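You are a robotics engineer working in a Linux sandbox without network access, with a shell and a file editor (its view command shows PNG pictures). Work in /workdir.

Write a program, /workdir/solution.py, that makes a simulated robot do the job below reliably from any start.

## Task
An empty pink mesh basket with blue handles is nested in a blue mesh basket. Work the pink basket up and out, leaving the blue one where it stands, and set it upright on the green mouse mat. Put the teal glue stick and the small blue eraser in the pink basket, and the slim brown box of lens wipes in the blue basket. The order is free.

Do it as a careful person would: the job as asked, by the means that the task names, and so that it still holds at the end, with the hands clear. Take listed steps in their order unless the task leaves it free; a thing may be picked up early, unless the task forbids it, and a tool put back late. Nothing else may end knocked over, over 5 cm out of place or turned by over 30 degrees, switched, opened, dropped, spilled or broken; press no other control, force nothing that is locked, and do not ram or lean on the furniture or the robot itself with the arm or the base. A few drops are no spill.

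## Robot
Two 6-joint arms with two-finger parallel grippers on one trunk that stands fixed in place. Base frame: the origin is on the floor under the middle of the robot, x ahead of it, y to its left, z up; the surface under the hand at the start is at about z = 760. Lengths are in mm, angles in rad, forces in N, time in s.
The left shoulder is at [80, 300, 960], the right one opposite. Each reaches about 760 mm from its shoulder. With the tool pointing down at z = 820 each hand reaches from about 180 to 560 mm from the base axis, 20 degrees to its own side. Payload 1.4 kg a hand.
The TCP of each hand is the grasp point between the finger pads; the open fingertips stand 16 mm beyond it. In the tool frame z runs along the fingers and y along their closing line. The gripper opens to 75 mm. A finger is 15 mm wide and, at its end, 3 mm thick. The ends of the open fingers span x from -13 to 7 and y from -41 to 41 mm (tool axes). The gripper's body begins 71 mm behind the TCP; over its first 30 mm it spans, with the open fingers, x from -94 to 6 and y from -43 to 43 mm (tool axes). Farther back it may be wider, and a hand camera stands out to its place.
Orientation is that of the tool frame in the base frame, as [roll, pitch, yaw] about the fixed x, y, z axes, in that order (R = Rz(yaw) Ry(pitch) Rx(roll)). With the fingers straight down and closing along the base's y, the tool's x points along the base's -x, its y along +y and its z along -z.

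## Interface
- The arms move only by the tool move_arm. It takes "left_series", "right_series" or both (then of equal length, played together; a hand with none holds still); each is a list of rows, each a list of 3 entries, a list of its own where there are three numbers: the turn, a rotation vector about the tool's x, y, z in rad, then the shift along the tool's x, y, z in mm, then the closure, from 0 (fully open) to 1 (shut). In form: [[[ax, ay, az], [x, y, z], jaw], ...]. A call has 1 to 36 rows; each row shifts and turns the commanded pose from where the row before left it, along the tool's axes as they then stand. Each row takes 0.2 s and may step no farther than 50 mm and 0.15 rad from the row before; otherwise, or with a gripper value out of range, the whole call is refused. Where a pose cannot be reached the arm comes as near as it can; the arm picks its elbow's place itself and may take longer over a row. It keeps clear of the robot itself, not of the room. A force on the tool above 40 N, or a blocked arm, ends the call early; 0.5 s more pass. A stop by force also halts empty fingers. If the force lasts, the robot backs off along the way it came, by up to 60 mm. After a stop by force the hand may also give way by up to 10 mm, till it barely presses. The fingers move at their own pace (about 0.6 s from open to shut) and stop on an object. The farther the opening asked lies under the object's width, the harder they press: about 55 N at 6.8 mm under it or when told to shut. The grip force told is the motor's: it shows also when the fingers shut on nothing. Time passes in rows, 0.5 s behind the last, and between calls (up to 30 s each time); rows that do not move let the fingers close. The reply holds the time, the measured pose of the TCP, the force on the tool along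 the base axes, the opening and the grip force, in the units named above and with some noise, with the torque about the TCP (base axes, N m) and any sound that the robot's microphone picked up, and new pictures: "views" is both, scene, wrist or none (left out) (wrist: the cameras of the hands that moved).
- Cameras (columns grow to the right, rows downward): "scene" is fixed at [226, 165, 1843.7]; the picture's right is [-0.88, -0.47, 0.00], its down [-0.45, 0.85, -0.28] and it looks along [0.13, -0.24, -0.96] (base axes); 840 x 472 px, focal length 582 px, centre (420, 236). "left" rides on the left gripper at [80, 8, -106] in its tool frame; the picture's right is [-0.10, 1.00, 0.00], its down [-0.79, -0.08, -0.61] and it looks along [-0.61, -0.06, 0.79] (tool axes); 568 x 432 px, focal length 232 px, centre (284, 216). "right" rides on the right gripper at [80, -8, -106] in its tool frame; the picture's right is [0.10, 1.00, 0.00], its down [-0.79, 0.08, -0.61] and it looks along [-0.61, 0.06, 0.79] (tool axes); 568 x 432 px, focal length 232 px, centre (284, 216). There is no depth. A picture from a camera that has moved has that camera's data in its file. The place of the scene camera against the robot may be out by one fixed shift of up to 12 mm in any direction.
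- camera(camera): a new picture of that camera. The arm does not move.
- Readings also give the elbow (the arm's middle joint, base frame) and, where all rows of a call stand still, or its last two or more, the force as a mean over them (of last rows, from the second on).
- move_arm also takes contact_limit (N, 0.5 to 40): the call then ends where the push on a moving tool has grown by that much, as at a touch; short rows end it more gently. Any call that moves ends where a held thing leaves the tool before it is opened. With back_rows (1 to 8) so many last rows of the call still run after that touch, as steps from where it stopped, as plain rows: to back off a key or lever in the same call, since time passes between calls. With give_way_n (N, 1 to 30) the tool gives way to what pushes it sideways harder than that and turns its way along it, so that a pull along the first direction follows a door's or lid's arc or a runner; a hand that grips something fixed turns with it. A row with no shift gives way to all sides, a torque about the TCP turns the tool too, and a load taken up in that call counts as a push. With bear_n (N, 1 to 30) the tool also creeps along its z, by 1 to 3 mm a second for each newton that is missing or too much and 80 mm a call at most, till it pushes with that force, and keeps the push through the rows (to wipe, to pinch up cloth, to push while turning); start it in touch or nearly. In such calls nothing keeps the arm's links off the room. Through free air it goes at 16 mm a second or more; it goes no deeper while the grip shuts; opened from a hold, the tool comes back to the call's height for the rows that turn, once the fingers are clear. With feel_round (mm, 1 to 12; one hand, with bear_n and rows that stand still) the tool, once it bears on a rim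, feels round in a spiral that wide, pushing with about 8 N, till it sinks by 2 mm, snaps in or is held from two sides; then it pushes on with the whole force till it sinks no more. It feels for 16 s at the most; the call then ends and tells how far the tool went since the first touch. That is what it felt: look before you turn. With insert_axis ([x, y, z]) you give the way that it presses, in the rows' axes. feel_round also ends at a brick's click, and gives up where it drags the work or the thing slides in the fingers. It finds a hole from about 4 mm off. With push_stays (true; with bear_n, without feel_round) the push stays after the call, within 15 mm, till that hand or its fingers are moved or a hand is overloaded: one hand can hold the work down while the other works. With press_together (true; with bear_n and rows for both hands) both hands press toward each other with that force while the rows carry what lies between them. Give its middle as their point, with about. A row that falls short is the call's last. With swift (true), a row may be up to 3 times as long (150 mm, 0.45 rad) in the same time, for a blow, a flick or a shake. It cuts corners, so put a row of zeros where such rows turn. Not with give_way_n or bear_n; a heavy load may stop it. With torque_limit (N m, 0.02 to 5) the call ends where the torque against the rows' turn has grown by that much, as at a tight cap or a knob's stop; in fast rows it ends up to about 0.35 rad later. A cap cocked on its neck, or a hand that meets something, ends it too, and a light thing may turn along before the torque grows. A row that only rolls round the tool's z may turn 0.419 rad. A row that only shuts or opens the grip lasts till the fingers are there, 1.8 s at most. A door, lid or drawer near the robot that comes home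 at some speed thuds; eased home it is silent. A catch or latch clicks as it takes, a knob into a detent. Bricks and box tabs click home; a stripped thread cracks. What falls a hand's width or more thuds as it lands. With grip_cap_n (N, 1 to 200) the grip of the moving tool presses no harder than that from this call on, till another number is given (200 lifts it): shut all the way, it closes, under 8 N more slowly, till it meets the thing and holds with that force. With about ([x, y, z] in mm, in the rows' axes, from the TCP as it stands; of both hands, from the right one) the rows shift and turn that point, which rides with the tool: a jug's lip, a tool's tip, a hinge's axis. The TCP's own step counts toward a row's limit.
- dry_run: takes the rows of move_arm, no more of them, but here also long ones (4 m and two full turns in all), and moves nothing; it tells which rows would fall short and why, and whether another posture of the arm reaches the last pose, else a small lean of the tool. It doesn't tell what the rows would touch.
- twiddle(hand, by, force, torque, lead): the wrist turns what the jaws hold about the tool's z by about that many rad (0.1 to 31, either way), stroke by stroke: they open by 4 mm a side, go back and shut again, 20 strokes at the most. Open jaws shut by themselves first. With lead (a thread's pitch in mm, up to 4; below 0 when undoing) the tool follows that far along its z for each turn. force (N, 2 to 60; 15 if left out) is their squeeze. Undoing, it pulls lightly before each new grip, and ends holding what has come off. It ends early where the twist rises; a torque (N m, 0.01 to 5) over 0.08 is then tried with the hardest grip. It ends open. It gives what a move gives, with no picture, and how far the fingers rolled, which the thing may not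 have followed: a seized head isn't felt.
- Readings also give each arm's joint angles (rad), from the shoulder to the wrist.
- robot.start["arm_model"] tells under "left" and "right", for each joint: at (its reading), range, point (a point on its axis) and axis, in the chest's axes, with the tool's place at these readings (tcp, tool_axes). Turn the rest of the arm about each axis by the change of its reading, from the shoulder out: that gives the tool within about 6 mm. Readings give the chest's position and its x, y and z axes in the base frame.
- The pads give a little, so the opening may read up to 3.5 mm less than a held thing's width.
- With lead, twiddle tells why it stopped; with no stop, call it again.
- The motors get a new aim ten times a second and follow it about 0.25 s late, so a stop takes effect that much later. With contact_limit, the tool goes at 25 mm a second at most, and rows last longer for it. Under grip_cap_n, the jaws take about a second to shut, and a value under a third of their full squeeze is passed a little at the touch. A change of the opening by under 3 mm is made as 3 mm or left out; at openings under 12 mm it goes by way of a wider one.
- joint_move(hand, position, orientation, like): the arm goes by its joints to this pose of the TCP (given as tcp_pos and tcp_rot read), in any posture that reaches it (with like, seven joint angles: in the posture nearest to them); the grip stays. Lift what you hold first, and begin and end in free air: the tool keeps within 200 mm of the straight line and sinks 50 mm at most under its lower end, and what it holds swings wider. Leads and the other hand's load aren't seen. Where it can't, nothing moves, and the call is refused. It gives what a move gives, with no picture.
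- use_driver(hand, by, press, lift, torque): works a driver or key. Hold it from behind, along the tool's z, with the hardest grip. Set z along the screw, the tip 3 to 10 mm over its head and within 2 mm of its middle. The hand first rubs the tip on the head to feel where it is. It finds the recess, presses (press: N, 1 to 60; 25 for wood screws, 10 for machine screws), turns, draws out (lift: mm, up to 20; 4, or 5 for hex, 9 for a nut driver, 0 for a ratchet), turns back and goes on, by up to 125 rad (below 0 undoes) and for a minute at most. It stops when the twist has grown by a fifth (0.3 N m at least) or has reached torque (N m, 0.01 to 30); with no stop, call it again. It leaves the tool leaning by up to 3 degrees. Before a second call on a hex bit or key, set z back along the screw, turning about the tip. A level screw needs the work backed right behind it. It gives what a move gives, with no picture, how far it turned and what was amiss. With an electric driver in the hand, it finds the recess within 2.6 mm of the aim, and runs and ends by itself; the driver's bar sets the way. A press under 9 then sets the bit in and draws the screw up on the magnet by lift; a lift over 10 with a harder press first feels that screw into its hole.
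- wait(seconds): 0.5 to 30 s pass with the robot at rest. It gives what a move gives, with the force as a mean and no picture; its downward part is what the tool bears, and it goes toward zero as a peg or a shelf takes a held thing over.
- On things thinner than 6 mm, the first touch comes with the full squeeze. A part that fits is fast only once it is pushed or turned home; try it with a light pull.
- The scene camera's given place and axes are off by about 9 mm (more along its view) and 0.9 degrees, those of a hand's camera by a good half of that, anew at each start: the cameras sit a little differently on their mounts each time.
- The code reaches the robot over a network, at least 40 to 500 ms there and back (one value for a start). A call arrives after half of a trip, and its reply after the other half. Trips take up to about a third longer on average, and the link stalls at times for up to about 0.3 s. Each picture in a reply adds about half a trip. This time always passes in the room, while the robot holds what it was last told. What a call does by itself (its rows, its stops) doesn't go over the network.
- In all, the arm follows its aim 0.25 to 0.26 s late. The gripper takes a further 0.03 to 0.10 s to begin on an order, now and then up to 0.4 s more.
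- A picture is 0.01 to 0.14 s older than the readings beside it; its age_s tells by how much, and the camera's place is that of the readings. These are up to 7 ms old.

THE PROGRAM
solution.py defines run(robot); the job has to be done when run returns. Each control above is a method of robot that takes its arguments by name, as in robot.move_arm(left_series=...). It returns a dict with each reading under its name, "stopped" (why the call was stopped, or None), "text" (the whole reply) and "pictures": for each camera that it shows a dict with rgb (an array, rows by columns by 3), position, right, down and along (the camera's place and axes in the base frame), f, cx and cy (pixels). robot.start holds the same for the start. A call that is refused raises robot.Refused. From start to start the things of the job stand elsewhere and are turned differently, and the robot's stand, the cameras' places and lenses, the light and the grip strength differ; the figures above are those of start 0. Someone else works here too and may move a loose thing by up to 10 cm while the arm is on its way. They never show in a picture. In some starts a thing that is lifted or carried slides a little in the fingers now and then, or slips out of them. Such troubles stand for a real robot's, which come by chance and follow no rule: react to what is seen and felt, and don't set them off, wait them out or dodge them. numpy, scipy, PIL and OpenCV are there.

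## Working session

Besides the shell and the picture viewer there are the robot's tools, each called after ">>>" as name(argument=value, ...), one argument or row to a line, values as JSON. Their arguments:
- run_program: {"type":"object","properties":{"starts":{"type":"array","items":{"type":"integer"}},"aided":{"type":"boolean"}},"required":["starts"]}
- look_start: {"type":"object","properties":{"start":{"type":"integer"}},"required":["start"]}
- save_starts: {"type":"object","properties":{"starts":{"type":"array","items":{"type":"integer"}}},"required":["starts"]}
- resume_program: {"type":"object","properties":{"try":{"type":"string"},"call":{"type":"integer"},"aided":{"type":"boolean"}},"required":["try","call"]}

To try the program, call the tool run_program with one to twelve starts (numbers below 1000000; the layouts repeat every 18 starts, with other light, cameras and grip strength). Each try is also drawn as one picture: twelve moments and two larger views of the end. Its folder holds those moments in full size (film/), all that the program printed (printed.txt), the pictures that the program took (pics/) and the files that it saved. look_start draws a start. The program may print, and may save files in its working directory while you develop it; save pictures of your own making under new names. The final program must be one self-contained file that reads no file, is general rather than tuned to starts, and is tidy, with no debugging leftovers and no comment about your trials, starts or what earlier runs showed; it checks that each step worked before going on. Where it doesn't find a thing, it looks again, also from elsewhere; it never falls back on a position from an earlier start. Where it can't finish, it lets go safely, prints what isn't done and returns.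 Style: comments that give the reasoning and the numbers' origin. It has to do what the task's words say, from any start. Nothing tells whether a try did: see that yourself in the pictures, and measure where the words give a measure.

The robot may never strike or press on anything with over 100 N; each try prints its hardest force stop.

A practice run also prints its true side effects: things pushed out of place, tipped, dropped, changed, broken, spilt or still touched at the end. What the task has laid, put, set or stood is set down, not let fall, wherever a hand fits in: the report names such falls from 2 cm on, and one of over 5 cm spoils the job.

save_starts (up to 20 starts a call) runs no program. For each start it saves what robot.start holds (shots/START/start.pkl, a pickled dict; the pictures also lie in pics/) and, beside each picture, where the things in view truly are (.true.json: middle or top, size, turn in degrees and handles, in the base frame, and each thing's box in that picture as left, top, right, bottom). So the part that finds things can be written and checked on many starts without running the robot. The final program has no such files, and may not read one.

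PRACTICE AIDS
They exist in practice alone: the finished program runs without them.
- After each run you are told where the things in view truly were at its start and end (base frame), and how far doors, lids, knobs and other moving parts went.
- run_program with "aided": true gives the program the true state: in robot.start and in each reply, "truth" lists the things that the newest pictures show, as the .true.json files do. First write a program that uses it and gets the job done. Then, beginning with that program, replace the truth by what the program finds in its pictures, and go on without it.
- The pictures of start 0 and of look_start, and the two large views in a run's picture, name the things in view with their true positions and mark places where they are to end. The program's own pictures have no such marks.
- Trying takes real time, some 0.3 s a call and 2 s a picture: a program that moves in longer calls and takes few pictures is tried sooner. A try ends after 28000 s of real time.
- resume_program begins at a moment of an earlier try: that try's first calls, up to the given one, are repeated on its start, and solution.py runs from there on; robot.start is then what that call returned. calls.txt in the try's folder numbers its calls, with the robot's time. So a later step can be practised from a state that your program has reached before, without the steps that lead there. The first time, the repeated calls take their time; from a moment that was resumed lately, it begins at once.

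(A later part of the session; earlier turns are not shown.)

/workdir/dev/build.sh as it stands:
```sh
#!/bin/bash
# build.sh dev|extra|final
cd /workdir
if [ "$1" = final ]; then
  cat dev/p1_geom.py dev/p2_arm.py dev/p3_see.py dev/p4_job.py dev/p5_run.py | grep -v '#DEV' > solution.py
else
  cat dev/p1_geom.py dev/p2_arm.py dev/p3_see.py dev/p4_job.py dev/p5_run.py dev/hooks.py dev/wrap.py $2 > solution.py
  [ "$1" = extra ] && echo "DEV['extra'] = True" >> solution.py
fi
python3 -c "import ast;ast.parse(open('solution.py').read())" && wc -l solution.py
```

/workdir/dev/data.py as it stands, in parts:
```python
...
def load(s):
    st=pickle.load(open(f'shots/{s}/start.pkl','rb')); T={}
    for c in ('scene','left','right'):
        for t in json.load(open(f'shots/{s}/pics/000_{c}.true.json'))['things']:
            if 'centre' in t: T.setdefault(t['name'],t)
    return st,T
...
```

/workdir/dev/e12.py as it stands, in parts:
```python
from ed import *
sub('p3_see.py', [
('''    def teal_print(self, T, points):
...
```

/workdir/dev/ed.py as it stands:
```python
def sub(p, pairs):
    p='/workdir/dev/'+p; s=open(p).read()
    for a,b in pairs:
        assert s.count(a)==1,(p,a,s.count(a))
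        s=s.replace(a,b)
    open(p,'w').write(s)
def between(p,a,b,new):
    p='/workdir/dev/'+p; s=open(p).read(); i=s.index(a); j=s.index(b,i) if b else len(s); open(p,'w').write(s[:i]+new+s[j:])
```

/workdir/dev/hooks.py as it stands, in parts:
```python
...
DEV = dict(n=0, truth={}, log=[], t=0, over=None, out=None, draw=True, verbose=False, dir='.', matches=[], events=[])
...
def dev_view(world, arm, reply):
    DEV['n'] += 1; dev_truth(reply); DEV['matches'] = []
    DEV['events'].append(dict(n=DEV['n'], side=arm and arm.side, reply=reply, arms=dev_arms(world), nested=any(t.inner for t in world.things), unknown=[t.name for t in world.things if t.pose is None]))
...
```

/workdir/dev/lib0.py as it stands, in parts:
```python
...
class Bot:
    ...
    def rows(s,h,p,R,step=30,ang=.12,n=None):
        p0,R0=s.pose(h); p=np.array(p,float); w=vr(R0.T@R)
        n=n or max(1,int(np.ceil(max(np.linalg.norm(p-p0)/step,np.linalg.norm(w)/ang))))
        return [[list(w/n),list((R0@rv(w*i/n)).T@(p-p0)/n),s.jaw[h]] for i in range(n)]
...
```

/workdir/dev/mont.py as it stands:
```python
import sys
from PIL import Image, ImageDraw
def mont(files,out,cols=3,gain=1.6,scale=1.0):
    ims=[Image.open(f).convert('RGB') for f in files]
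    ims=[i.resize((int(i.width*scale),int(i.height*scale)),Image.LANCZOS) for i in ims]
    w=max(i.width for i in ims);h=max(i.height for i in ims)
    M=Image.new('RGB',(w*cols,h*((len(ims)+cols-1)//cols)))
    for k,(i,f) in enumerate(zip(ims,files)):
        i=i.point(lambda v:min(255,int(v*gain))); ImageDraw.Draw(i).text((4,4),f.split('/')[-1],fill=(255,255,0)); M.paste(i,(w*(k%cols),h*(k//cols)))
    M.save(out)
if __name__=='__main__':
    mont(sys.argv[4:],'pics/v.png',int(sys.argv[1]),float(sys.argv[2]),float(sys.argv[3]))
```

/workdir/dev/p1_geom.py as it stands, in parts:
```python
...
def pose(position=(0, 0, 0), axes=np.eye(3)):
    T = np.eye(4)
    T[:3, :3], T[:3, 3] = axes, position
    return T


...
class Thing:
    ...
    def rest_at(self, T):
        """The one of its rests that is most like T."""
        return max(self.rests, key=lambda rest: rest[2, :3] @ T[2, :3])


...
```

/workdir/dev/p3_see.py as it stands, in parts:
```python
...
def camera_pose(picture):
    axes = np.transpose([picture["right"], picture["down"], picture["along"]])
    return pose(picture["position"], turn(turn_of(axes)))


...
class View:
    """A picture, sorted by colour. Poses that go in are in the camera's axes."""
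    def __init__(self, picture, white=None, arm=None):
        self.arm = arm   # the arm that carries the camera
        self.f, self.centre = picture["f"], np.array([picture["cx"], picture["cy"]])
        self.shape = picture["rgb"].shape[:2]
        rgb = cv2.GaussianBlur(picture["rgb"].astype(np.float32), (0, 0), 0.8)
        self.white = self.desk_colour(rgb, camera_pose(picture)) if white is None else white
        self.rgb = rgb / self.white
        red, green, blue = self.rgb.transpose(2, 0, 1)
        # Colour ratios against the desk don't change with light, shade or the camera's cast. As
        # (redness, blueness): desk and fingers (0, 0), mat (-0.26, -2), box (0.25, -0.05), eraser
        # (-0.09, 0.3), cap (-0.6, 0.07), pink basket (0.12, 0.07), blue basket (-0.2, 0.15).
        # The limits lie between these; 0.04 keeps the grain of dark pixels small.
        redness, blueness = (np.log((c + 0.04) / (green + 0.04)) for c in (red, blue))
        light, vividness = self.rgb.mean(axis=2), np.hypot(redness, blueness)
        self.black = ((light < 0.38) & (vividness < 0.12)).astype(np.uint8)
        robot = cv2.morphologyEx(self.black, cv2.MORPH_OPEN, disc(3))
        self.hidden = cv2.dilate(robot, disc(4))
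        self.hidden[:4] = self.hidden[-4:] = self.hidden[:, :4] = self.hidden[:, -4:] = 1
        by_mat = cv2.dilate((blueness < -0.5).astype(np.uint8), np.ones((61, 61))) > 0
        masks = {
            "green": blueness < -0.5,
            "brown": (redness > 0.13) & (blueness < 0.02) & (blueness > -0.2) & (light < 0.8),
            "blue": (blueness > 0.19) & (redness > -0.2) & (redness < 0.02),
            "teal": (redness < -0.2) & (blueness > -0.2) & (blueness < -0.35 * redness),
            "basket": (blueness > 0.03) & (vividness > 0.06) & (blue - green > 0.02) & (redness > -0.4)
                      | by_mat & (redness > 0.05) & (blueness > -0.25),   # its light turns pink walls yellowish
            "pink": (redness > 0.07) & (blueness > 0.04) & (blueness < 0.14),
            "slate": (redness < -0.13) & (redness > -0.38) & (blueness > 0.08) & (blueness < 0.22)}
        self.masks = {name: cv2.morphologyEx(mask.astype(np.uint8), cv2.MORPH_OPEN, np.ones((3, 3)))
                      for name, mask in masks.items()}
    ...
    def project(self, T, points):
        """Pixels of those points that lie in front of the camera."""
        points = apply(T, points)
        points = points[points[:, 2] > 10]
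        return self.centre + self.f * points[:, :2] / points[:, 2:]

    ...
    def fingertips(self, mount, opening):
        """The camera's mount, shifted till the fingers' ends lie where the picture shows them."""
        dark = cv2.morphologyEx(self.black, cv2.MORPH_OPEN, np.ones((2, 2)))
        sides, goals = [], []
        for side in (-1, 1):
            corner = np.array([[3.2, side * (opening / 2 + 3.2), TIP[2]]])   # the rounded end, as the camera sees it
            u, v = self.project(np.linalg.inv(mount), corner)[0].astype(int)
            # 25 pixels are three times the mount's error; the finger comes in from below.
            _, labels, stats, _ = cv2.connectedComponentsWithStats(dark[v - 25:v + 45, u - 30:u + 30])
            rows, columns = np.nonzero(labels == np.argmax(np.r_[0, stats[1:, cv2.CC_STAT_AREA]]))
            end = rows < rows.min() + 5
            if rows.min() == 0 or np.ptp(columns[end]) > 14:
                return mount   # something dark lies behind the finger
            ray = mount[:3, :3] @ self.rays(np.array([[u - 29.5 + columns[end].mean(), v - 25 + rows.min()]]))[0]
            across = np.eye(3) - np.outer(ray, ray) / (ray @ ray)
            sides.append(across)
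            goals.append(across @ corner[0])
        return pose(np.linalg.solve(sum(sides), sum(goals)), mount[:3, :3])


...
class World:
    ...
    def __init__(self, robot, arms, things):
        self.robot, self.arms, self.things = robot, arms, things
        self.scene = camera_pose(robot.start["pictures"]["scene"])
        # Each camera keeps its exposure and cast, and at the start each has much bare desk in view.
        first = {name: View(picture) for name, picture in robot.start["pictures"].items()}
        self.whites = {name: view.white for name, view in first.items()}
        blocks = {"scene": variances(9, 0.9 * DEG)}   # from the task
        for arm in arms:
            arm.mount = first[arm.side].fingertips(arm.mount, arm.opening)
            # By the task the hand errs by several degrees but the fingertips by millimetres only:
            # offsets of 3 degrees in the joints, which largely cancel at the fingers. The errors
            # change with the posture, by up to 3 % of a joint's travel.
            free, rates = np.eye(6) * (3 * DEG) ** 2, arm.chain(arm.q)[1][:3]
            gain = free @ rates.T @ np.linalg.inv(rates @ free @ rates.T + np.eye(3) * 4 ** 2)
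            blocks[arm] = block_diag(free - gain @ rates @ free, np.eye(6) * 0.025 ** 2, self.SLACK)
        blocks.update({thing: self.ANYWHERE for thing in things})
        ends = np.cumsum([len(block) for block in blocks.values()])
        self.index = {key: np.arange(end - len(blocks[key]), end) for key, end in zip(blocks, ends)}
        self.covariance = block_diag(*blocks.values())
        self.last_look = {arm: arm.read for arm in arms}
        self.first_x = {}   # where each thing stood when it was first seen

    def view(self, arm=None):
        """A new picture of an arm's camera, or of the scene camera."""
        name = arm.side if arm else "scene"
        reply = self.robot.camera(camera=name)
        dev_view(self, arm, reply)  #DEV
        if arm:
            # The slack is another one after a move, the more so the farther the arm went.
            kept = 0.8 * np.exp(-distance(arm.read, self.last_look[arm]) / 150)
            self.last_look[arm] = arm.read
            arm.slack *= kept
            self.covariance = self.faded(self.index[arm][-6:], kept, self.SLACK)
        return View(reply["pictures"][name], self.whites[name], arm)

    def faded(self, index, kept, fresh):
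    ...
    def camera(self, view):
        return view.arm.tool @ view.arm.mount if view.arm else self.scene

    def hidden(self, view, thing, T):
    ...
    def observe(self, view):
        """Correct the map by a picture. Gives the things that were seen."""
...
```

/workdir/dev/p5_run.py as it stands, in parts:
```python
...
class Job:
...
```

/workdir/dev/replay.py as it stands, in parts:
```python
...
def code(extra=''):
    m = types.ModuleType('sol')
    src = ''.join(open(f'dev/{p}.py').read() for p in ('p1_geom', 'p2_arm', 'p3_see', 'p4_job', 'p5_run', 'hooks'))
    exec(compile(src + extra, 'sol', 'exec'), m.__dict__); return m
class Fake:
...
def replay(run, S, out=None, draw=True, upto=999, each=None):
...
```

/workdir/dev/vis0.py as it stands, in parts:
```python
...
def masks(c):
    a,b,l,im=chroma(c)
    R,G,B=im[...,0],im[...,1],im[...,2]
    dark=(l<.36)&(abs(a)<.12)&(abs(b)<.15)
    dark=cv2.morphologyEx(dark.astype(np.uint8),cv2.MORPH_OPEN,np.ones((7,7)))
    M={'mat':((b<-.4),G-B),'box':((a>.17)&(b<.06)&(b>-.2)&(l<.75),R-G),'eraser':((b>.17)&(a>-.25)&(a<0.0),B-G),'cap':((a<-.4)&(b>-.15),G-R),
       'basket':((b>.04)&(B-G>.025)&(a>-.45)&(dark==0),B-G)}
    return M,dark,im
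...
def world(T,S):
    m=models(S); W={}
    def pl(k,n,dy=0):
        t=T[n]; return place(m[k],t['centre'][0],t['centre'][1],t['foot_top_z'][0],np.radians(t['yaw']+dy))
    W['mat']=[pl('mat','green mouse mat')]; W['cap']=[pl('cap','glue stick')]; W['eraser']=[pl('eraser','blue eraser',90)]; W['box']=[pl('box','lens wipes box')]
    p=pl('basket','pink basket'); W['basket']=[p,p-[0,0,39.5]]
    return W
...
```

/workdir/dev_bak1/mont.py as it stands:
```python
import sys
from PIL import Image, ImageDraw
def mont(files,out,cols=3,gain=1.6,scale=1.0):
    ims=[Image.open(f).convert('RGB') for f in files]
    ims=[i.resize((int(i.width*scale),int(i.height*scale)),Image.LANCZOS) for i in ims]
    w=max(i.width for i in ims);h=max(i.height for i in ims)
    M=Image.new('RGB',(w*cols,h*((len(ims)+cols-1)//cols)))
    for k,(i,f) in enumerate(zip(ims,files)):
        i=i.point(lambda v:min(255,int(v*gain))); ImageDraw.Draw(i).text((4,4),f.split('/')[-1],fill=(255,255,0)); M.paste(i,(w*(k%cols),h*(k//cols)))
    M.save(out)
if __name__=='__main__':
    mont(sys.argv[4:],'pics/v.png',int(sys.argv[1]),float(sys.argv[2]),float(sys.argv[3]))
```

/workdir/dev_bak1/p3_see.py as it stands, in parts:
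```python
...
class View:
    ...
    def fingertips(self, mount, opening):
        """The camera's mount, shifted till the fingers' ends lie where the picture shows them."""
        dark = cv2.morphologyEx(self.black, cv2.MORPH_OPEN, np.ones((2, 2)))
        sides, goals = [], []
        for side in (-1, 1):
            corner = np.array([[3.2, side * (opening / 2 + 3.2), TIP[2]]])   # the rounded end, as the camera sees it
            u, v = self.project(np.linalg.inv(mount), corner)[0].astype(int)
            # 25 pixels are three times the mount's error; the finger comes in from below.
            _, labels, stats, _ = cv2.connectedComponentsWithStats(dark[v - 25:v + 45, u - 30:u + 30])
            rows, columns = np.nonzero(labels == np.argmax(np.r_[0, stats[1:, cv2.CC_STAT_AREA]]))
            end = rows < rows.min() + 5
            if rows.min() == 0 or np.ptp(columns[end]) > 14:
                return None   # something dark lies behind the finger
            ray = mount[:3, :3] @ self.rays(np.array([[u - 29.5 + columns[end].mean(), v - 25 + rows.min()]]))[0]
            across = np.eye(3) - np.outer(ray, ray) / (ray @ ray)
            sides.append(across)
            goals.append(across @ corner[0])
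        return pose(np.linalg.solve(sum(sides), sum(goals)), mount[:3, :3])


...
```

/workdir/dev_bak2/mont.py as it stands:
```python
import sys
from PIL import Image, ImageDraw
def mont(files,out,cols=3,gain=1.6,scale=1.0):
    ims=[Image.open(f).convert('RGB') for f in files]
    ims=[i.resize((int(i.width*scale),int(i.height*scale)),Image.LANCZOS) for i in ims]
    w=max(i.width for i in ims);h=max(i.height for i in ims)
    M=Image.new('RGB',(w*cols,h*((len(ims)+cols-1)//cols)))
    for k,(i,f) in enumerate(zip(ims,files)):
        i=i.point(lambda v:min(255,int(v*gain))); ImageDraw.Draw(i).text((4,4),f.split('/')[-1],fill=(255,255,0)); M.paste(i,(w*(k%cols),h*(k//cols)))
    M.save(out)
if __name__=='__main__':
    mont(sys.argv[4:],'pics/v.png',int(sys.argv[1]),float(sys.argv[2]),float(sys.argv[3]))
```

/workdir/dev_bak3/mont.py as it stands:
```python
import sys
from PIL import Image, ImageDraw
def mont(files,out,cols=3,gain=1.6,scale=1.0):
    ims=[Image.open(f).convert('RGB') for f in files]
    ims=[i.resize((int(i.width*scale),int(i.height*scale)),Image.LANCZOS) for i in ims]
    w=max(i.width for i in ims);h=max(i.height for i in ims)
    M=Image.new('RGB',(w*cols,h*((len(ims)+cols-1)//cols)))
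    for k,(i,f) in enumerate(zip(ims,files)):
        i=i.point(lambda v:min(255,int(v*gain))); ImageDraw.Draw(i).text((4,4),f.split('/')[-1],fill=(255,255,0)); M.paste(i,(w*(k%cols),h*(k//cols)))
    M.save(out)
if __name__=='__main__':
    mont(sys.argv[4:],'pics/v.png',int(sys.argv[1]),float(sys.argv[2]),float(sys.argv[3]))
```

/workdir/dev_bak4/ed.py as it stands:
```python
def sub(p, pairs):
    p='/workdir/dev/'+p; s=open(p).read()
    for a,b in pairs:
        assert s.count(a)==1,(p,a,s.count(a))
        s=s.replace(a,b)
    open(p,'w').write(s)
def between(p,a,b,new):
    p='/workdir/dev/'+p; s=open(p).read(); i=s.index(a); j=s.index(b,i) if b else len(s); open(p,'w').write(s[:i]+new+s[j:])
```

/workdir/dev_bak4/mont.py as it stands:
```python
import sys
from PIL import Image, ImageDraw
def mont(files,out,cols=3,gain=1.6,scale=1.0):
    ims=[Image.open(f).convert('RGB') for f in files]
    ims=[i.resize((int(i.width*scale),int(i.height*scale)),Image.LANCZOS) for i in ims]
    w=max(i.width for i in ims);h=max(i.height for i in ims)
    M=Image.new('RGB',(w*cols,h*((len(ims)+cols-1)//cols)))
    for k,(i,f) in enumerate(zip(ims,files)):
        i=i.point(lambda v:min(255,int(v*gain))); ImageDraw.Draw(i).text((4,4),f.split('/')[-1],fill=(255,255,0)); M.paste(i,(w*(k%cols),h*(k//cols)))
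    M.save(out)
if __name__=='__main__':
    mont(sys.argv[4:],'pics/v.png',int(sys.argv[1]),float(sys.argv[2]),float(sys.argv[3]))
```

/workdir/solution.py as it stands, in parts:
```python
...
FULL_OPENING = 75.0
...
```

```bash
cd /workdir; python3 dev/mont.py 2 1.0 1.0 runs/019_start49/v036.jpg runs/019_start49/v037.jpg; grep -A14 "not where it was" runs/019_start49/dev.txt | tail -11 | cut -c1-200
```

```text
  [235s #115] l 5r  tool [197.9 595.7 933.6] open 58.2 F [4.2, 6.1, 1.4]  
  V38 scene: gree q0.87/0.7 [ 541 -226  760]; blue q0.99/1.0 [491  51 760]; pink q0.93/1.0 e[1 3 0]-0d; box  q0.34/1.0 NO; eras q0.82/1.0 e[1 3 0]1d; glue q0.84/1.0 e[-1 3 0] -box 
  [243s #117] l 32r  tool [504.8  54.6 936.1] open 58.2 F [-11.1, 5.9, -4.6]  
  V39 left: gree q0.97/0.4 [ 541 -227  760]; blue q0.92/0.7 e[2 5 0]-0d; pink q0.79/1.0 e[1 2 0]-0d -box 
  [250s #119] l 33r  tool [196.  595.5 937.5] open 58.2 F [-0.2, -0.8, -0.5]  
  [256s #120] r 25r  tool [ 533.6 -228.6  933.4] open 38.1 F [-10.2, -1.8, -3.1]  
  V40 right: blue q0.76/0.6 [493  52 760]; pink q0.90/0.6 e[0 2 0]-0d; eras q0.96/0.8 e[1 3 0]1d; glue q0.97/1.0 e[0 3 0] -box 
  [262s #122] r 26r  tool [ 198.  -596.2  935.2] open 38.1 F [3.1, -5.3, 1.6]  
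  [266s #123] l 16r  tool [323.6 398.8 937.1] open 58.2 F [-0.5, 0.1, -1.1]  
  V41 left: blue q0.72/0.5 e[4 5 0]-0d; box  q0.89/0.9 e[6 2 0]-0d 
  PLAN box of lens wipes -2.1 l [509 193 780] h86 p15 r0 | -3.8 l [510 205 780] h-94 p30 r0
```

View /workdir/pics/v.png

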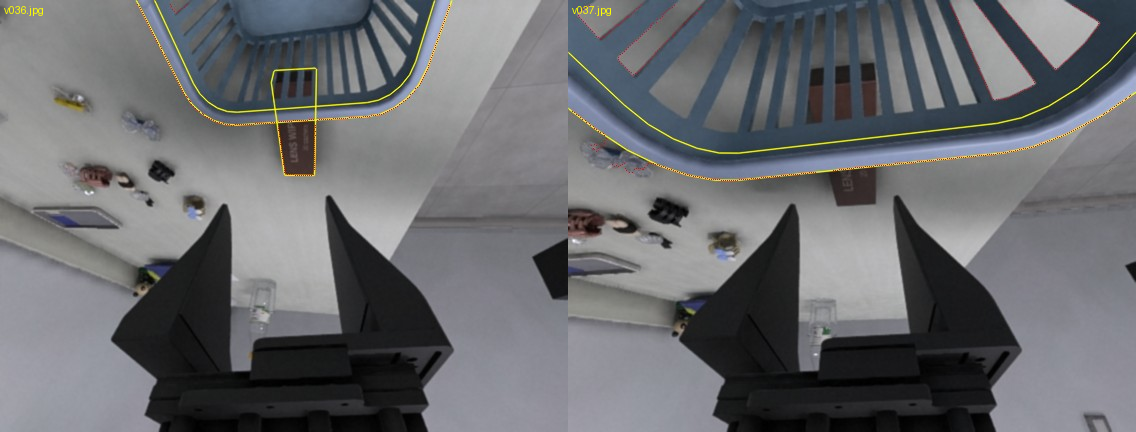

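```bash
cd /workdir; python3 - <<'EOF'
import sys; sys.path.insert(0,'dev')
from replay import *
import cv2,numpy as np
S=code()
def each(e,job,v,seen):
    if e['n']==38:
        a=cv2.imread('off/019_start49/v038.jpg')[230:400,190:360]
        m=(v.masks['brown']*255)[230:400,190:360]; h=(v.hidden*255)[230:400,190:360]
        raw=np.clip(v.rgb*220,0,255).astype(np.uint8)[230:400,190:360,::-1]
        cv2.imwrite('pics/v.png',cv2.resize(np.hstack([a,raw,np.dstack([h,m,m])]),None,fx=2.4,fy=2.4,interpolation=cv2.INTER_NEAREST))
        print([(t.name,round(q,2),round(vis,2)) for t,_,_,q,vis in S.DEV['matches'] if 'box' in t.name])
replay('runs/019_start49',S,upto=38,each=each)
EOF
grep -c scene runs/01[0-9]*/dev.txt | awk -F: '{s+=$2} END{print s}'; grep -h "scene" runs/01[0-279]*/dev.txt | grep -o "box  q[0-9.]*" | sed 's/box  q//' | sort -n | head -20 | paste -sd' '
```

```text
[('box of lens wipes', np.float64(0.41), np.float64(1.0)), ('box of lens wipes', np.float64(0.34), np.float64(1.0)), ('box of lens wipes', np.float64(0.3), np.float64(1.0)), ('box of lens wipes', np.float64(0.42), np.float64(1.0)), ('box of lens wipes', np.float64(0.23), np.float64(1.0)), ('box of lens wipes', np.float64(0.13), np.float64(1.0))]
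140
0.31 0.34 0.73 0.77 0.79 0.80 0.81 0.83 0.83 0.83 0.84 0.84 0.84 0.84 0.85 0.85 0.85 0.85 0.85 0.85
```

View /workdir/pics/v.png

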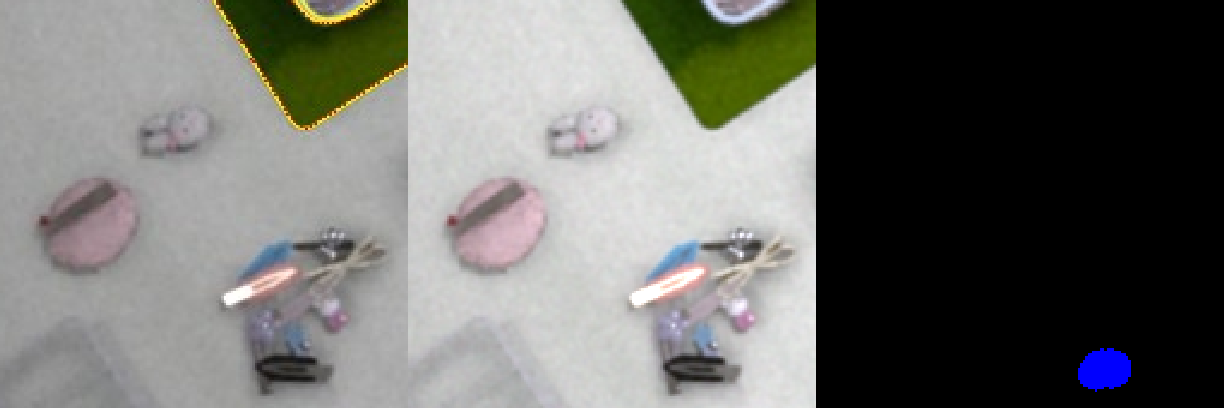

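```bash
cd /workdir; python3 - <<'EOF'
import sys; sys.path.insert(0,'dev')
from replay import *
import cv2,numpy as np
S=code()
def each(e,job,v,seen):
    if e['n']==38:
        u,w=v.project(np.linalg.inv(job.world.scene),np.array([[504,195,768.]]))[0].astype(int); print(u,w,v.shape)
        sl=np.s_[w-70:w+60,u-70:u+70]
        a=cv2.imread('off/019_start49/v038.jpg')[sl]
        m=(v.masks['brown']*255)[sl]; h=(v.hidden*255)[sl]
        raw=np.clip(v.rgb*220,0,255).astype(np.uint8)[sl][...,::-1]
        cv2.imwrite('pics/v.png',cv2.resize(np.hstack([a,raw,np.dstack([h,m,m])]),None,fx=3,fy=3,interpolation=cv2.INTER_NEAREST))
replay('runs/019_start49',S,upto=38,each=each)
EOF
grep "scene" runs/01[0-279]*/dev.txt | grep "box  q0.31" | cut -c1-250
```

```text
456 371 (472, 840)
runs/019_start49/dev.txt:  V49 scene: gree q0.93/0.7 [ 542 -228  760]; blue q0.99/1.0 [494  50 760]; pink q0.91/1.0 e[2 1 0]-1d; box  q0.31/0.9 NO; eras q0.81/1.0 e[2 1 0]0d; glue q0.85/1.0 e[0 1 0] 
```

View /workdir/pics/v.png

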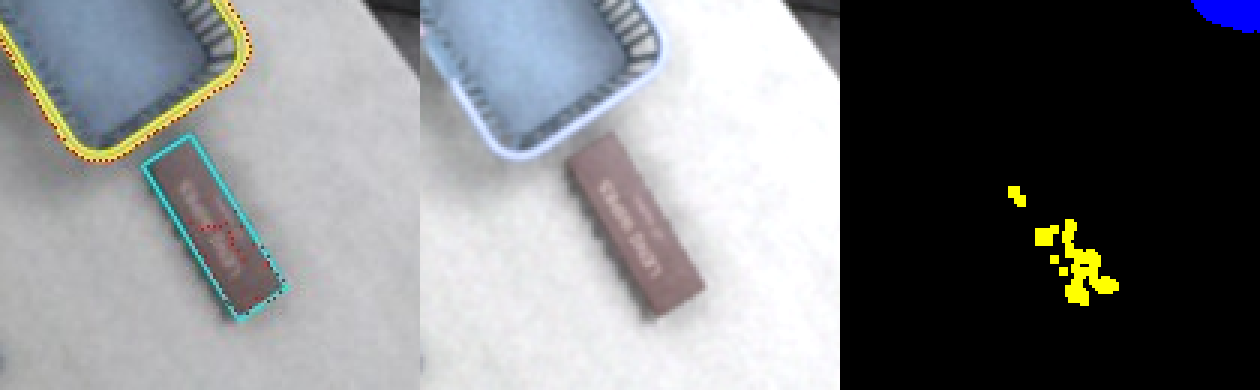

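```bash
cd /workdir; export OMP_NUM_THREADS=1 OPENBLAS_NUM_THREADS=1; cat > dev/t43.py <<'EOF'
# colours of the items in the recorded scene pictures
import sys; sys.path.insert(0,'dev')
from replay import *
import cv2,numpy as np
S=code(); rows={}
for run in sorted(glob.glob('runs/01[0-9]_start*')):
    if not os.path.exists(run+'/log.pkl'): continue
    log,ev=pickle.load(open(run+'/log.pkl','rb')); white=S.View(log[0][2]['pictures']['scene']).white
    for e in [e for e in ev if 'n' in e and e['side'] is None][:4]:
        pic=e['reply']['pictures']['scene']; v=S.View(pic,white); C=np.linalg.inv(S.camera_pose(pic))
        r,g,b=v.rgb.transpose(2,0,1); A,B=np.log((r+.04)/(g+.04)),np.log((b+.04)/(g+.04)); L=v.rgb.mean(2)
        for t in e['reply'].get('truth',[]):
            if t['name'] not in('lens wipes box','blue eraser') or 'size' not in t or t.get('tilt',0)>5: continue
            box=t.get('box',{}); 
            u,w=v.project(C,np.array([t['centre']],float))[0].astype(int)
            sl=np.s_[max(w-30,0):w+30,max(u-30,0):u+30]
            key=A if 'box' in t['name'] else B
            k=cv2.blur(key[sl],(7,7)); k[(np.abs(B[sl])>.5)]=-1
            if 'eraser' in t['name']: k[:14]=k[-14:]=-1;k[:,:14]=k[:,-14:]=-1
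            m=k>k.max()*.75
            rows.setdefault(t['name'],[]).append((run[5:],e['n'],*np.round([np.median(A[sl][m]),np.median(B[sl][m]),np.median(L[sl][m]),v.masks['brown' if 'box' in t['name'] else 'blue'][sl][m].mean()],2).tolist()))
for k,r in rows.items():
    a=np.array([x[2:] for x in r]); print(k,len(r),'pcts',np.percentile(a,[0,5,50,95,100],axis=0).T.round(2).tolist()); print(*sorted(r,key=lambda x:x[-1])[:6],sep='\n')
EOF
timeout 550 python3 dev/t43.py
```

```text
blue eraser 99 pcts [[-0.1, -0.1, -0.09, -0.08, -0.01], [0.15, 0.29, 0.29, 0.3, 0.31], [0.55, 0.69, 0.79, 0.84, 0.87], [0.0, 1.0, 1.0, 1.0, 1.0]]
('015_start25', 34, -0.01, 0.15, 0.55, 0.0)
('014_start22', 43, -0.09, 0.29, 0.74, 0.97)
('010_start10', 1, -0.09, 0.29, 0.83, 1.0)
('010_start10', 18, -0.08, 0.3, 0.79, 1.0)
('010_start10', 33, -0.08, 0.3, 0.75, 1.0)
('010_start11', 1, -0.09, 0.29, 0.84, 1.0)
lens wipes box 103 pcts [[0.15, 0.23, 0.26, 0.29, 0.31], [-0.07, -0.05, -0.04, -0.02, 0.02], [0.4, 0.41, 0.44, 0.46, 0.62], [0.42, 0.98, 1.0, 1.0, 1.0]]
('019_start49', 38, 0.15, 0.01, 0.62, 0.42)
('019_start49', 49, 0.16, 0.02, 0.59, 0.45)
('017_start37', 1, 0.2, 0.0, 0.54, 0.92)
('019_start49', 1, 0.22, -0.01, 0.5, 0.93)
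('017_start38', 19, 0.23, -0.02, 0.46, 0.97)
('010_start6', 8, 0.26, -0.03, 0.45, 0.98)
```

```bash
cd /workdir; cat dev/t36.py; export OMP_NUM_THREADS=1 OPENBLAS_NUM_THREADS=1; R1="runs/010_start6 runs/010_start9 runs/011_start12 runs/017_start37 runs/017_start38"; R2="runs/017_start47 runs/017_start39 runs/019_start49 runs/011_start16"; (timeout 280 python3 dev/t36.py old1 $R1 > /tmp/o1.txt 2>&1 &); timeout 280 python3 dev/t36.py old2 $R2 > /tmp/o2.txt 2>&1; sleep 10; cat /tmp/o1.txt /tmp/o2.txt | cut -c1-220
```

```text
# replay many runs; summary of perception.  t36.py tag runs...
import sys,re; sys.path.insert(0,'/workdir/dev')
from replay import *
import numpy as np
from multiprocessing import Pool
def one(run):
    S=code(); rec=[]
    def each(e,job,v,seen):
        best={}
        for m in S.DEV['matches']:
            if m[0] not in best or m[3]>best[m[0]][3]: best[m[0]]=m
        errs={}
        for t in job.world.things:
            tr=S.DEV['truth'].get(S.NAMES.get(t.name,t.name))
            if tr and t.pose is not None: errs[t.name]=t.pose[:2,3]-tr['centre'][:2]
        for t,m in best.items():
            if v.arm and t is v.arm.load: continue
            others=[d for n,d in errs.items() if n!=t.name and n in [s.name for s in seen]]
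            rel=np.linalg.norm(errs[t.name]-np.median(others,axis=0)) if t in seen and t.name in errs and others else np.nan
            rec.append((os.path.basename(run),e['n'],e['side'] or 'scene',t.name[:4],m[3],t in seen,rel))
    replay(run,S,each=each); return rec
if __name__=='__main__':
    tag=sys.argv[1]
    with Pool(2) as p: R=sum(p.map(one,sys.argv[2:]),[])
    pickle.dump(R,open(f'off/perc_{tag}.pkl','wb'))
    for cam in ('hand','scene'):
      for n in ('gree','blue','pink','box ','eras','glue'):
        A=[r for r in R if r[3]==n and (r[2]=='scene')==(cam=='scene')]; ok=[r for r in A if r[5]]; rel=np.array([r[6] for r in ok]); rel=rel[~np.isnan(rel)]
        if len(rel): print(f"{cam} {n} seen {len(ok)}/{len(A)} q {np.mean([r[4] for r in ok]):.2f} rel med {np.median(rel):.1f} p90 {np.percentile(rel,90):.1f} max {rel.max():.1f}")
    print([(r[0][1:3]+'s'+r[0][9:],r[1],r[3],int(r[6])) for r in R if r[6]>11])
hand gree seen 42/44 q 0.97 rel med 1.7 p90 5.0 max 5.8
hand blue seen 61/63 q 0.83 rel med 2.9 p90 6.0 max 8.9
hand pink seen 45/45 q 0.80 rel med 1.8 p90 4.1 max 6.1
hand box  seen 26/26 q 0.87 rel med 5.2 p90 7.4 max 9.5
hand eras seen 26/26 q 0.87 rel med 1.6 p90 2.5 max 3.2
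hand glue seen 31/31 q 0.90 rel med 1.2 p90 2.4 max 6.4
scene pink seen 7/7 q 0.85 rel med 1.2 p90 1.7 max 2.1
scene box  seen 14/14 q 0.88 rel med 3.6 p90 7.0 max 12.3
scene eras seen 13/13 q 0.88 rel med 2.1 p90 4.5 max 9.6
scene glue seen 14/14 q 0.89 rel med 1.1 p90 2.8 max 2.9
[('17s37', 1, 'box ', 12)]
hand gree seen 40/40 q 0.99 rel med 1.6 p90 4.5 max 10.3
hand blue seen 51/51 q 0.83 rel med 3.2 p90 4.7 max 7.7
hand pink seen 43/43 q 0.79 rel med 1.7 p90 3.5 max 5.4
hand box  seen 26/26 q 0.88 rel med 3.6 p90 10.3 max 12.2
hand eras seen 27/27 q 0.89 rel med 1.3 p90 3.1 max 5.3
hand glue seen 19/20 q 0.91 rel med 1.7 p90 2.6 max 3.0
scene pink seen 5/5 q 0.88 rel med 1.1 p90 1.4 max 1.7
scene box  seen 7/9 q 0.89 rel med 2.9 p90 7.0 max 7.3
scene eras seen 9/9 q 0.87 rel med 1.1 p90 4.4 max 4.9
scene glue seen 9/9 q 0.85 rel med 1.7 p90 4.4 max 4.6
[('17s39', 4, 'box ', 12), ('17s39', 18, 'box ', 11)]
```

```bash
cd /workdir/dev; python3 - <<'EOF'
from ed import *
sub('p3_see.py',[('''"brown": (redness > 0.13) & (blueness < 0.02) & (blueness > -0.2) & (light < 0.8),''','''"brown": (redness > 0.11) & (blueness < 0.045) & (blueness > -0.2) & (light < 0.8),'''),
('''        # (redness, blueness): desk and fingers (0, 0), mat (-0.26, -2), box (0.25, -0.05), eraser
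        # (-0.09, 0.3), cap (-0.6, 0.07), pink basket (0.12, 0.07), blue basket (-0.2, 0.15).
        # The limits lie between these; 0.04 keeps the grain of dark pixels small.
''','''        # (redness, blueness): desk and fingers (0, 0), mat (-0.26, -2), eraser (-0.09, 0.3), cap
        # (-0.6, 0.07), pink basket (0.12, 0.07), blue basket (-0.2, 0.15), box (0.25, -0.05) or, in
        # glare, (0.15, 0.02). The limits lie between these; 0.04 keeps the grain of dark pixels small.
''')])
EOF
cd ..; export OMP_NUM_THREADS=1 OPENBLAS_NUM_THREADS=1; R1="runs/010_start6 runs/010_start9 runs/011_start12 runs/017_start37 runs/017_start38"; R2="runs/017_start47 runs/017_start39 runs/019_start49 runs/011_start16"; (timeout 280 python3 dev/t36.py new1 $R1 > /tmp/o1.txt 2>&1 &); timeout 280 python3 dev/t36.py new2 $R2 > /tmp/o2.txt 2>&1; sleep 20; cat /tmp/o1.txt /tmp/o2.txt | cut -c1-220 | grep "box\|^\["; ls dev/t3[0-9].py dev/t1[0-9].py | paste -sd' '; grep -l "STARTS" dev/t*.py | paste -sd' '
```

```text
hand box  seen 26/26 q 0.90 rel med 4.3 p90 7.2 max 9.5
scene box  seen 14/14 q 0.90 rel med 3.6 p90 7.1 max 12.3
[('17s37', 1, 'box ', 12)]
hand box  seen 26/26 q 0.91 rel med 3.6 p90 10.8 max 14.0
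scene box  seen 9/9 q 0.89 rel med 3.7 p90 6.8 max 7.4
[('17s39', 2, 'box ', 12), ('17s39', 4, 'gree', 12), ('17s39', 4, 'box ', 13), ('17s39', 18, 'box ', 11)]
dev/t10.py dev/t11.py dev/t12.py dev/t13.py dev/t14.py dev/t15.py dev/t16.py dev/t17.py dev/t18.py dev/t19.py dev/t30.py dev/t31.py dev/t32.py dev/t33.py dev/t34.py dev/t35.py dev/t36.py
dev/t12.py dev/t13.py dev/t16.py dev/t4.py dev/t5.py
```

>>> save_starts(
  starts=[200,201,202,203,204,205,206,207,208,209,210,211,212,213,214,215,216,217,218,219],
)

```text
shots/200: start.pkl, pics/000_scene.true.json, pics/000_right.true.json, pics/000_left.true.json
shots/201: start.pkl, pics/000_scene.true.json, pics/000_right.true.json, pics/000_left.true.json
shots/202: start.pkl, pics/000_scene.true.json, pics/000_right.true.json, pics/000_left.true.json
shots/203: start.pkl, pics/000_scene.true.json, pics/000_right.true.json, pics/000_left.true.json
shots/204: start.pkl, pics/000_scene.true.json, pics/000_right.true.json, pics/000_left.true.json
shots/205: start.pkl, pics/000_scene.true.json, pics/000_right.true.json, pics/000_left.true.json
shots/206: start.pkl, pics/000_scene.true.json, pics/000_right.true.json, pics/000_left.true.json
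shots/207: start.pkl, pics/000_scene.true.json, pics/000_right.true.json, pics/000_left.true.json
shots/208: start.pkl, pics/000_scene.true.json, pics/000_right.true.json, pics/000_left.true.json
shots/209: start.pkl, pics/000_scene.true.json, pics/000_right.true.json, pics/000_left.true.json
shots/210: start.pkl, pics/000_scene.true.json, pics/000_right.true.json, pics/000_left.true.json
shots/211: start.pkl, pics/000_scene.true.json, pics/000_right.true.json, pics/000_left.true.json
shots/212: start.pkl, pics/000_scene.true.json, pics/000_right.true.json, pics/000_left.true.json
shots/213: start.pkl, pics/000_scene.true.json, pics/000_right.true.json, pics/000_left.true.json
shots/214: start.pkl, pics/000_scene.true.json, pics/000_right.true.json, pics/000_left.true.json
shots/215: start.pkl, pics/000_scene.true.json, pics/000_right.true.json, pics/000_left.true.json
shots/216: start.pkl, pics/000_scene.true.json, pics/000_right.true.json, pics/000_left.true.json
shots/217: start.pkl, pics/000_scene.true.json, pics/000_right.true.json, pics/000_left.true.json
shots/218: start.pkl, pics/000_scene.true.json, pics/000_right.true.json, pics/000_left.true.json
shots/219: start.pkl, pics/000_scene.true.json, pics/000_right.true.json, pics/000_left.true.json
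```

>>> save_starts(
  starts=[220,221,222,223,224,225,226,227,228,229,230,231,232,233,234,235,236,237,238,239],
)

```text
shots/220: start.pkl, pics/000_scene.true.json, pics/000_right.true.json, pics/000_left.true.json
shots/221: start.pkl, pics/000_scene.true.json, pics/000_right.true.json, pics/000_left.true.json
shots/222: start.pkl, pics/000_scene.true.json, pics/000_right.true.json, pics/000_left.true.json
shots/223: start.pkl, pics/000_scene.true.json, pics/000_right.true.json, pics/000_left.true.json
shots/224: start.pkl, pics/000_scene.true.json, pics/000_right.true.json, pics/000_left.true.json
shots/225: start.pkl, pics/000_scene.true.json, pics/000_right.true.json, pics/000_left.true.json
shots/226: start.pkl, pics/000_scene.true.json, pics/000_right.true.json, pics/000_left.true.json
shots/227: start.pkl, pics/000_scene.true.json, pics/000_right.true.json, pics/000_left.true.json
shots/228: start.pkl, pics/000_scene.true.json, pics/000_right.true.json, pics/000_left.true.json
shots/229: start.pkl, pics/000_scene.true.json, pics/000_right.true.json, pics/000_left.true.json
shots/230: start.pkl, pics/000_scene.true.json, pics/000_right.true.json, pics/000_left.true.json
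shots/231: start.pkl, pics/000_scene.true.json, pics/000_right.true.json, pics/000_left.true.json
shots/232: start.pkl, pics/000_scene.true.json, pics/000_right.true.json, pics/000_left.true.json
shots/233: start.pkl, pics/000_scene.true.json, pics/000_right.true.json, pics/000_left.true.json
shots/234: start.pkl, pics/000_scene.true.json, pics/000_right.true.json, pics/000_left.true.json
shots/235: start.pkl, pics/000_scene.true.json, pics/000_right.true.json, pics/000_left.true.json
shots/236: start.pkl, pics/000_scene.true.json, pics/000_right.true.json, pics/000_left.true.json
shots/237: start.pkl, pics/000_scene.true.json, pics/000_right.true.json, pics/000_left.true.json
shots/238: start.pkl, pics/000_scene.true.json, pics/000_right.true.json, pics/000_left.true.json
shots/239: start.pkl, pics/000_scene.true.json, pics/000_right.true.json, pics/000_left.true.json
```

```bash
cd /workdir; cat dev/data.py; ls shots/200 shots/200/pics
```

```text
import sys; sys.path.insert(0,'dev')
import numpy as np,pickle,json,cv2,glob
np.set_printoptions(precision=2,suppress=True,linewidth=170)
def proj(c,P):
    d=np.asarray(P,float)-c['position']; z=d@c['along']
    return np.stack([c['cx']+c['f']*(d@c['right'])/z,c['cy']+c['f']*(d@c['down'])/z],-1)
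def load(s):
    st=pickle.load(open(f'shots/{s}/start.pkl','rb')); T={}
    for c in ('scene','left','right'):
        for t in json.load(open(f'shots/{s}/pics/000_{c}.true.json'))['things']:
            if 'centre' in t: T.setdefault(t['name'],t)
    return st,T
STARTS=sorted(int(p.split('/')[1]) for p in glob.glob('shots/*'))
def white(c):
    y,x=np.meshgrid(np.arange(450,-450,-6.),np.arange(750,330,-6.))
    P=np.stack([x,y,0*x+760],-1).reshape(-1,3)
    uv=proj(c,P); h,w=c['rgb'].shape[:2]
    ok=((P-c['position'])@c['along']>20)&(uv[:,0]>=0)&(uv[:,0]<w-1)&(uv[:,1]>=0)&(uv[:,1]<h-1)
    u=uv[ok].astype(int)
    px=cv2.blur(c['rgb'].astype(np.float32),(5,5))[u[:,1],u[:,0]]
    px=px[px.min(1)>.65*px.max(1)]; px=px[px[:,1]>.8*np.percentile(px[:,1],90)]
    return np.median(px,axis=0)
def chroma(c,sig=.8):
    im=cv2.GaussianBlur(c['rgb'].astype(np.float32),(0,0),sig)/white(c).astype(np.float32)
    l=np.log(im+.04); return l[...,0]-l[...,1],l[...,2]-l[...,1],im.mean(2),im
shots/200:
pics
start.pkl

shots/200/pics:
000_left.json
000_left.png
000_left.true.json
000_right.json
000_right.png
000_right.true.json
000_scene.json
000_scene.png
000_scene.true.json
```

```bash
cd /workdir; export OMP_NUM_THREADS=1 OPENBLAS_NUM_THREADS=1; cat > dev/t44.py <<'EOF'
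# perception on saved starts
import sys; sys.path.insert(0,'/workdir/dev')
from replay import *
from data import load
import numpy as np
from multiprocessing import Pool
def one(s):
    S=code(); d=f'off/s{s}'; os.makedirs(d,exist_ok=True); S.DEV.update(dir=d,draw=True)
    st,T=load(s); r=Fake(st); job=S.Job(r); W=job.world; r.reply=st; out=[]
    for a in W.arms:
        m0=np.linalg.inv(a.read)@S.camera_pose(st['pictures'][a.side]); sh=np.linalg.norm(a.mount[:3,3]-m0[:3,3])
        if sh<1e-6 or sh>14: out.append(f'mount {a.side} {sh:.1f}')
    qs={}
    for a in [None]+W.arms:
        v=W.view(a); seen=W.observe(v)
        for t in W.things:
            ms=[m for m in S.DEV['matches'] if m[0] is t]
            if t in seen: qs.setdefault(t.name[:4],[]).append(max(m[3] for m in ms))
    E={}
    for t in W.things:
        tr=T.get(S.NAMES.get(t.name,t.name)) or (T.get('pink basket') if t is job.blue else None)
        if t is job.pink: continue
        if t.pose is None: out.append(f"missing {t.name[:4]}{'' if tr else ' (not in view)'}")
        elif tr: E[t.name[:4]]=t.pose[:2,3]-tr['centre'][:2]
        if t.pose is not None and t.rest_at(t.pose) is not t.rests[0]: out.append(f'rest {t.name[:4]}')
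    c=np.median(list(E.values()),axis=0)
    out+=[f'{k} off {np.linalg.norm(e-c):.0f}' for k,e in E.items() if np.linalg.norm(e-c)>15]
    out+=[f'{k} q{max(q):.2f}' for k,q in qs.items() if max(q)<.72]
    return s,out,np.round(W.whites['scene']).astype(int).tolist()
if __name__=='__main__':
    with Pool(2) as p:
        for s,out,w in p.map(one,range(int(sys.argv[1]),int(sys.argv[2]))):
            if out: print(s,s%18,out,w)
EOF
timeout 570 python3 dev/t44.py 200 240
```

```text
204 6 ['mount right 15.4'] [120, 116, 109]
220 4 ['mount right 14.7'] [138, 135, 127]
222 6 ['mount right 14.5', 'mount left 14.3'] [117, 114, 104]
229 13 ['mount right 18.0'] [134, 134, 125]
233 17 ['mount left 16.0'] [120, 119, 111]
236 2 ['mount left 0.0', 'rest box '] [114, 115, 106]
```

```bash
cd /workdir; cat off/s236/dev.txt | cut -c1-250; python3 - <<'EOF'
import sys; sys.path.insert(0,'dev')
import cv2,numpy as np
from data import load
st,T=load(236)
a=cv2.imread('off/s236/v003.jpg'); b=np.clip(st['pictures']['left']['rgb'][...,::-1]*1.3,0,255).astype(np.uint8)
cv2.imwrite('pics/v.png',np.hstack([a,b])); print(T['lens wipes box'])
EOF
```

```text
  V1 scene: gree q0.98/0.9 [ 512 -179  760]; blue q0.94/1.0 [460 102 760]; box  q0.90/0.8 [413 382 768]; eras q0.88/1.0 [363 -80 768]; glue q0.81/1.0 [339  15 808] 
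  V2 right: gree q1.00/0.8 [ 504 -181  760]; eras q0.87/0.6 [356 -78 768]; glue q0.18/0.5 NO 
  V3 left: blue q0.84/0.5 [452 104 760]; box  q0.91/0.9 [401 378 778] 
{'name': 'lens wipes box', 'centre': [392.0, 379.0, 768.0], 'size': [112.0, 36.0, 17.0], 'yaw': 164.0, 'tilt': 0, 'foot_top_z': [760.0, 777.0], 'box': [240, 86, 303, 140]}
```

View /workdir/pics/v.png

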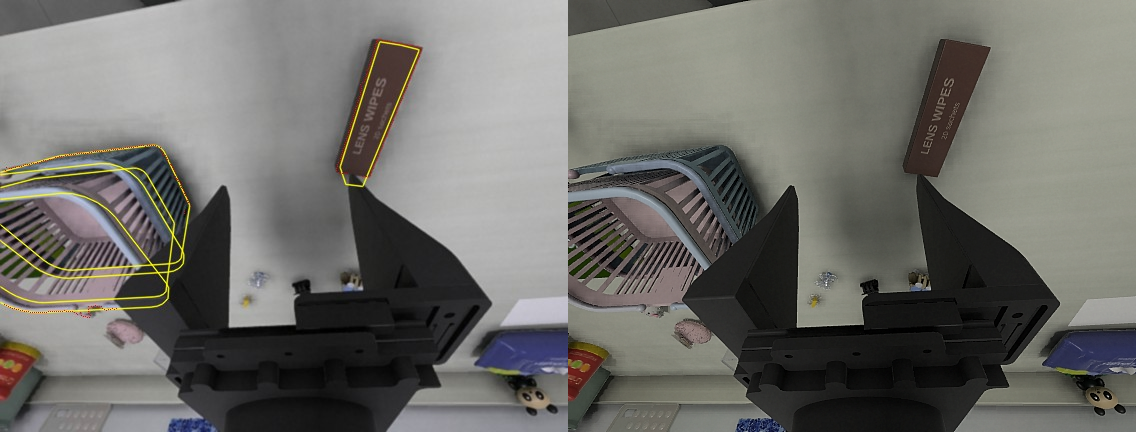

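```bash
cd /workdir; export OMP_NUM_THREADS=1 OPENBLAS_NUM_THREADS=1; cat > dev/t45.py <<'EOF'
# fingertip calibration in later pictures against the start's
import sys; sys.path.insert(0,'/workdir/dev')
from replay import *
import numpy as np
S=code(); D=[]; fails=0; first=[]
for run in sorted(glob.glob('runs/01[0179]_start*')):
    log,ev=pickle.load(open(run+'/log.pkl','rb')); st=log[0][2]; job=S.Job(Fake(st)); line=run[5:]
    for a in job.arms:
        m0=np.linalg.inv(a.read)@S.camera_pose(st['pictures'][a.side]); k=0
        line+=f' | {a.side[0]} {np.linalg.norm(a.mount[:3,3]-m0[:3,3]):.0f}:'
        for e in ev:
            if e.get('side')!=a.side or 'n' not in e: continue
            read,q,opening,load,hold=e['arms'][a.side]
            if load or opening<38: continue
            v=S.View(e['reply']['pictures'][a.side],job.world.whites[a.side],a)
            try: m=v.fingertips(m0,opening)
            except Exception as x: line+=' EXC'; continue
            if m is m0 or m is None: line+=' -'; fails+=1; continue
            d=m[:3,:3].T@(m[:3,3]-a.mount[:3,3]); D.append(np.r_[d,opening]); line+=f' {np.linalg.norm(d):.0f}'
            if not k: first.append(np.linalg.norm(d)); k=1
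    print(line)
D=np.array(D); print(len(D),fails,'median',np.median(D,0).round(1),'p90',np.percentile(np.abs(D),90,axis=0).round(1),'first',np.percentile(first,[50,90,100]).round(1))
EOF
timeout 570 python3 dev/t45.py
```

```text
010_start10 | r 2: 3 3 4 7 3 3 3 3 5 | l 10: 2 2 3
010_start11 | r 4: 3 4 2 1 3 4 4 | l 5: 1 3 15
010_start6 | r 2: 4 4 5 3 2 6 6 | l 6: 2 1 -
010_start7 | r 11: 3 4 5 3 2 2 5 5 | l 8: 1 2 2 4 3
010_start8 | r 4: 4 4 5 3 4 5 4 5 | l 3: 1 3 4
010_start9 | r 10: 2 3 2 2 5 | l 5: 4 4 5 1 3 3
011_start12 | r 2: 4 5 5 - 5 5 6 - | l 6: 2 2 3
011_start13 | r 9: 2 6 19 2 7 4 - 3 4 5 | l 9: 2 2 3
011_start14 | r 5: 4 4 4 3 4 6 5 19 | l 6: 2 2 3
011_start15 | r 7: 4 5 4 4 - 5 5 4 | l 5: 1 - 0
011_start16 | r 5: 4 5 6 5 26 4 3 12 | l 4: 2 1 3
011_start17 | r 8: 3 5 5 - - 4 3 6 | l 9: 1 3 2
017_start36 | r 7: 3 4 5 4 4 4 8 5 | l 7: 1 1 3
017_start37 | r 3: 2 4 3 1 3 3 1 - | l 6: 1 2 2 1
017_start38 | r 4: 1 1 4 1 2 3 - 4 | l 0: 8 8 10
017_start39 | r 8: 2 5 3 2 5 1 3 11 | l 7: 2 4 4
017_start40 | r 4: 3 5 - 3 2 4 - 5 | l 7: 2 3 3
017_start47 | r 3: 3 3 4 3 4 4 - 4 4 15 | l 8: 1 2 2
019_start45 | r 9: 3 5 2 5 - - 3 4 | l 7: 2 3 5
019_start46 | r 9: 3 4 4 4 8 4 2 4 | l 2: 0 2 3
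019_start48 | r 9: 3 4 2 3 2 4 4 5 | l 13: 2 2 3
019_start49 | r 7: 2 3 4 5 - 6 4 - 5 | l 7: 0 1 1 1 1 1 3
236 17 median [ 0.1  0.6 -3.2 48. ] p90 [ 0.5  1.5  5.1 58. ] first [2.2 3.9 7.9]
```

```bash
cd /workdir/dev; cat > e13.py <<'EOF'
from ed import *
sub('p3_see.py',[
('''        """The camera's mount, shifted till the fingers' ends lie where the picture shows them."""''',
 '''        """The camera's mount, shifted till the fingers' ends lie where the picture shows them, or None."""'''),
("return mount   # something dark", "return None   # something dark"),
('''        for arm in arms:
            arm.mount = first[arm.side].fingertips(arm.mount, arm.opening)
''','''        self.calibrated = set()
        for arm in arms:
            self.calibrate(arm, first[arm.side])
'''),
('''    def view(self, arm=None):
''','''    def calibrate(self, arm, view):
        """Place a hand's camera by the first of its pictures that shows the ends of the open fingers."""
        if arm not in self.calibrated and not arm.load and arm.opening > FULL_OPENING / 2:
            mount = view.fingertips(arm.mount, arm.opening)
            if mount is not None:
                arm.mount = mount
                self.calibrated.add(arm)

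    def view(self, arm=None):
'''),
('''        dev_view(self, arm, reply)  #DEV
        if arm:
''','''        dev_view(self, arm, reply)  #DEV
        view = View(reply["pictures"][name], self.whites[name], arm)
        if arm:
            self.calibrate(arm, view)
'''),
('''        return View(reply["pictures"][name], self.whites[name], arm)
''','''        return view
'''),
])
EOF
grep -q calibrated p3_see.py || python3 e13.py; cd ..; export OMP_NUM_THREADS=1 OPENBLAS_NUM_THREADS=1; python3 dev/replay.py runs/017_start38; grep "left" runs/017_start38/dev.txt | grep V | cut -c1-150; echo; grep "left" off/017_start38/dev.txt | cut -c1-150; dev/build.sh final; awk 'length>120{print FNR": "length}' solution.py
```

```text
  V15 left: blue q0.79/0.7 e[4 0 0]1d; box  q0.93/0.9 e[-2 2 0]2d 
  V16 left: box  q0.95/0.9 e[-1 2 0]2d 
  V17 left: blue q0.85/0.5 e[2 1 0]1d 
  V18 left: gree q0.99/0.3 [ 500 -180  760]; blue q0.88/0.6 e[1 3 0]1d; pink q0.89/0.4 e[ 7 -1 0]2d; box  q0.99/0.9 e[ 2 -6 0]1d 

  V15 left: blue q0.79/0.7 e[4 0 0]1d; box  q0.94/0.9 e[-1 3 0]2d 
  V16 left: box  q0.97/0.9 e[-1 2 0]2d 
  V17 left: blue q0.86/0.5 e[3 0 0]1d 
  V18 left: gree q0.98/0.3 [ 500 -180  760]; blue q0.88/0.6 e[2 2 0]1d; pink q0.89/0.4 e[ 8 -2 0]1d; box  q0.99/0.9 e[ 3 -7 0]1d 
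1355 solution.py
```

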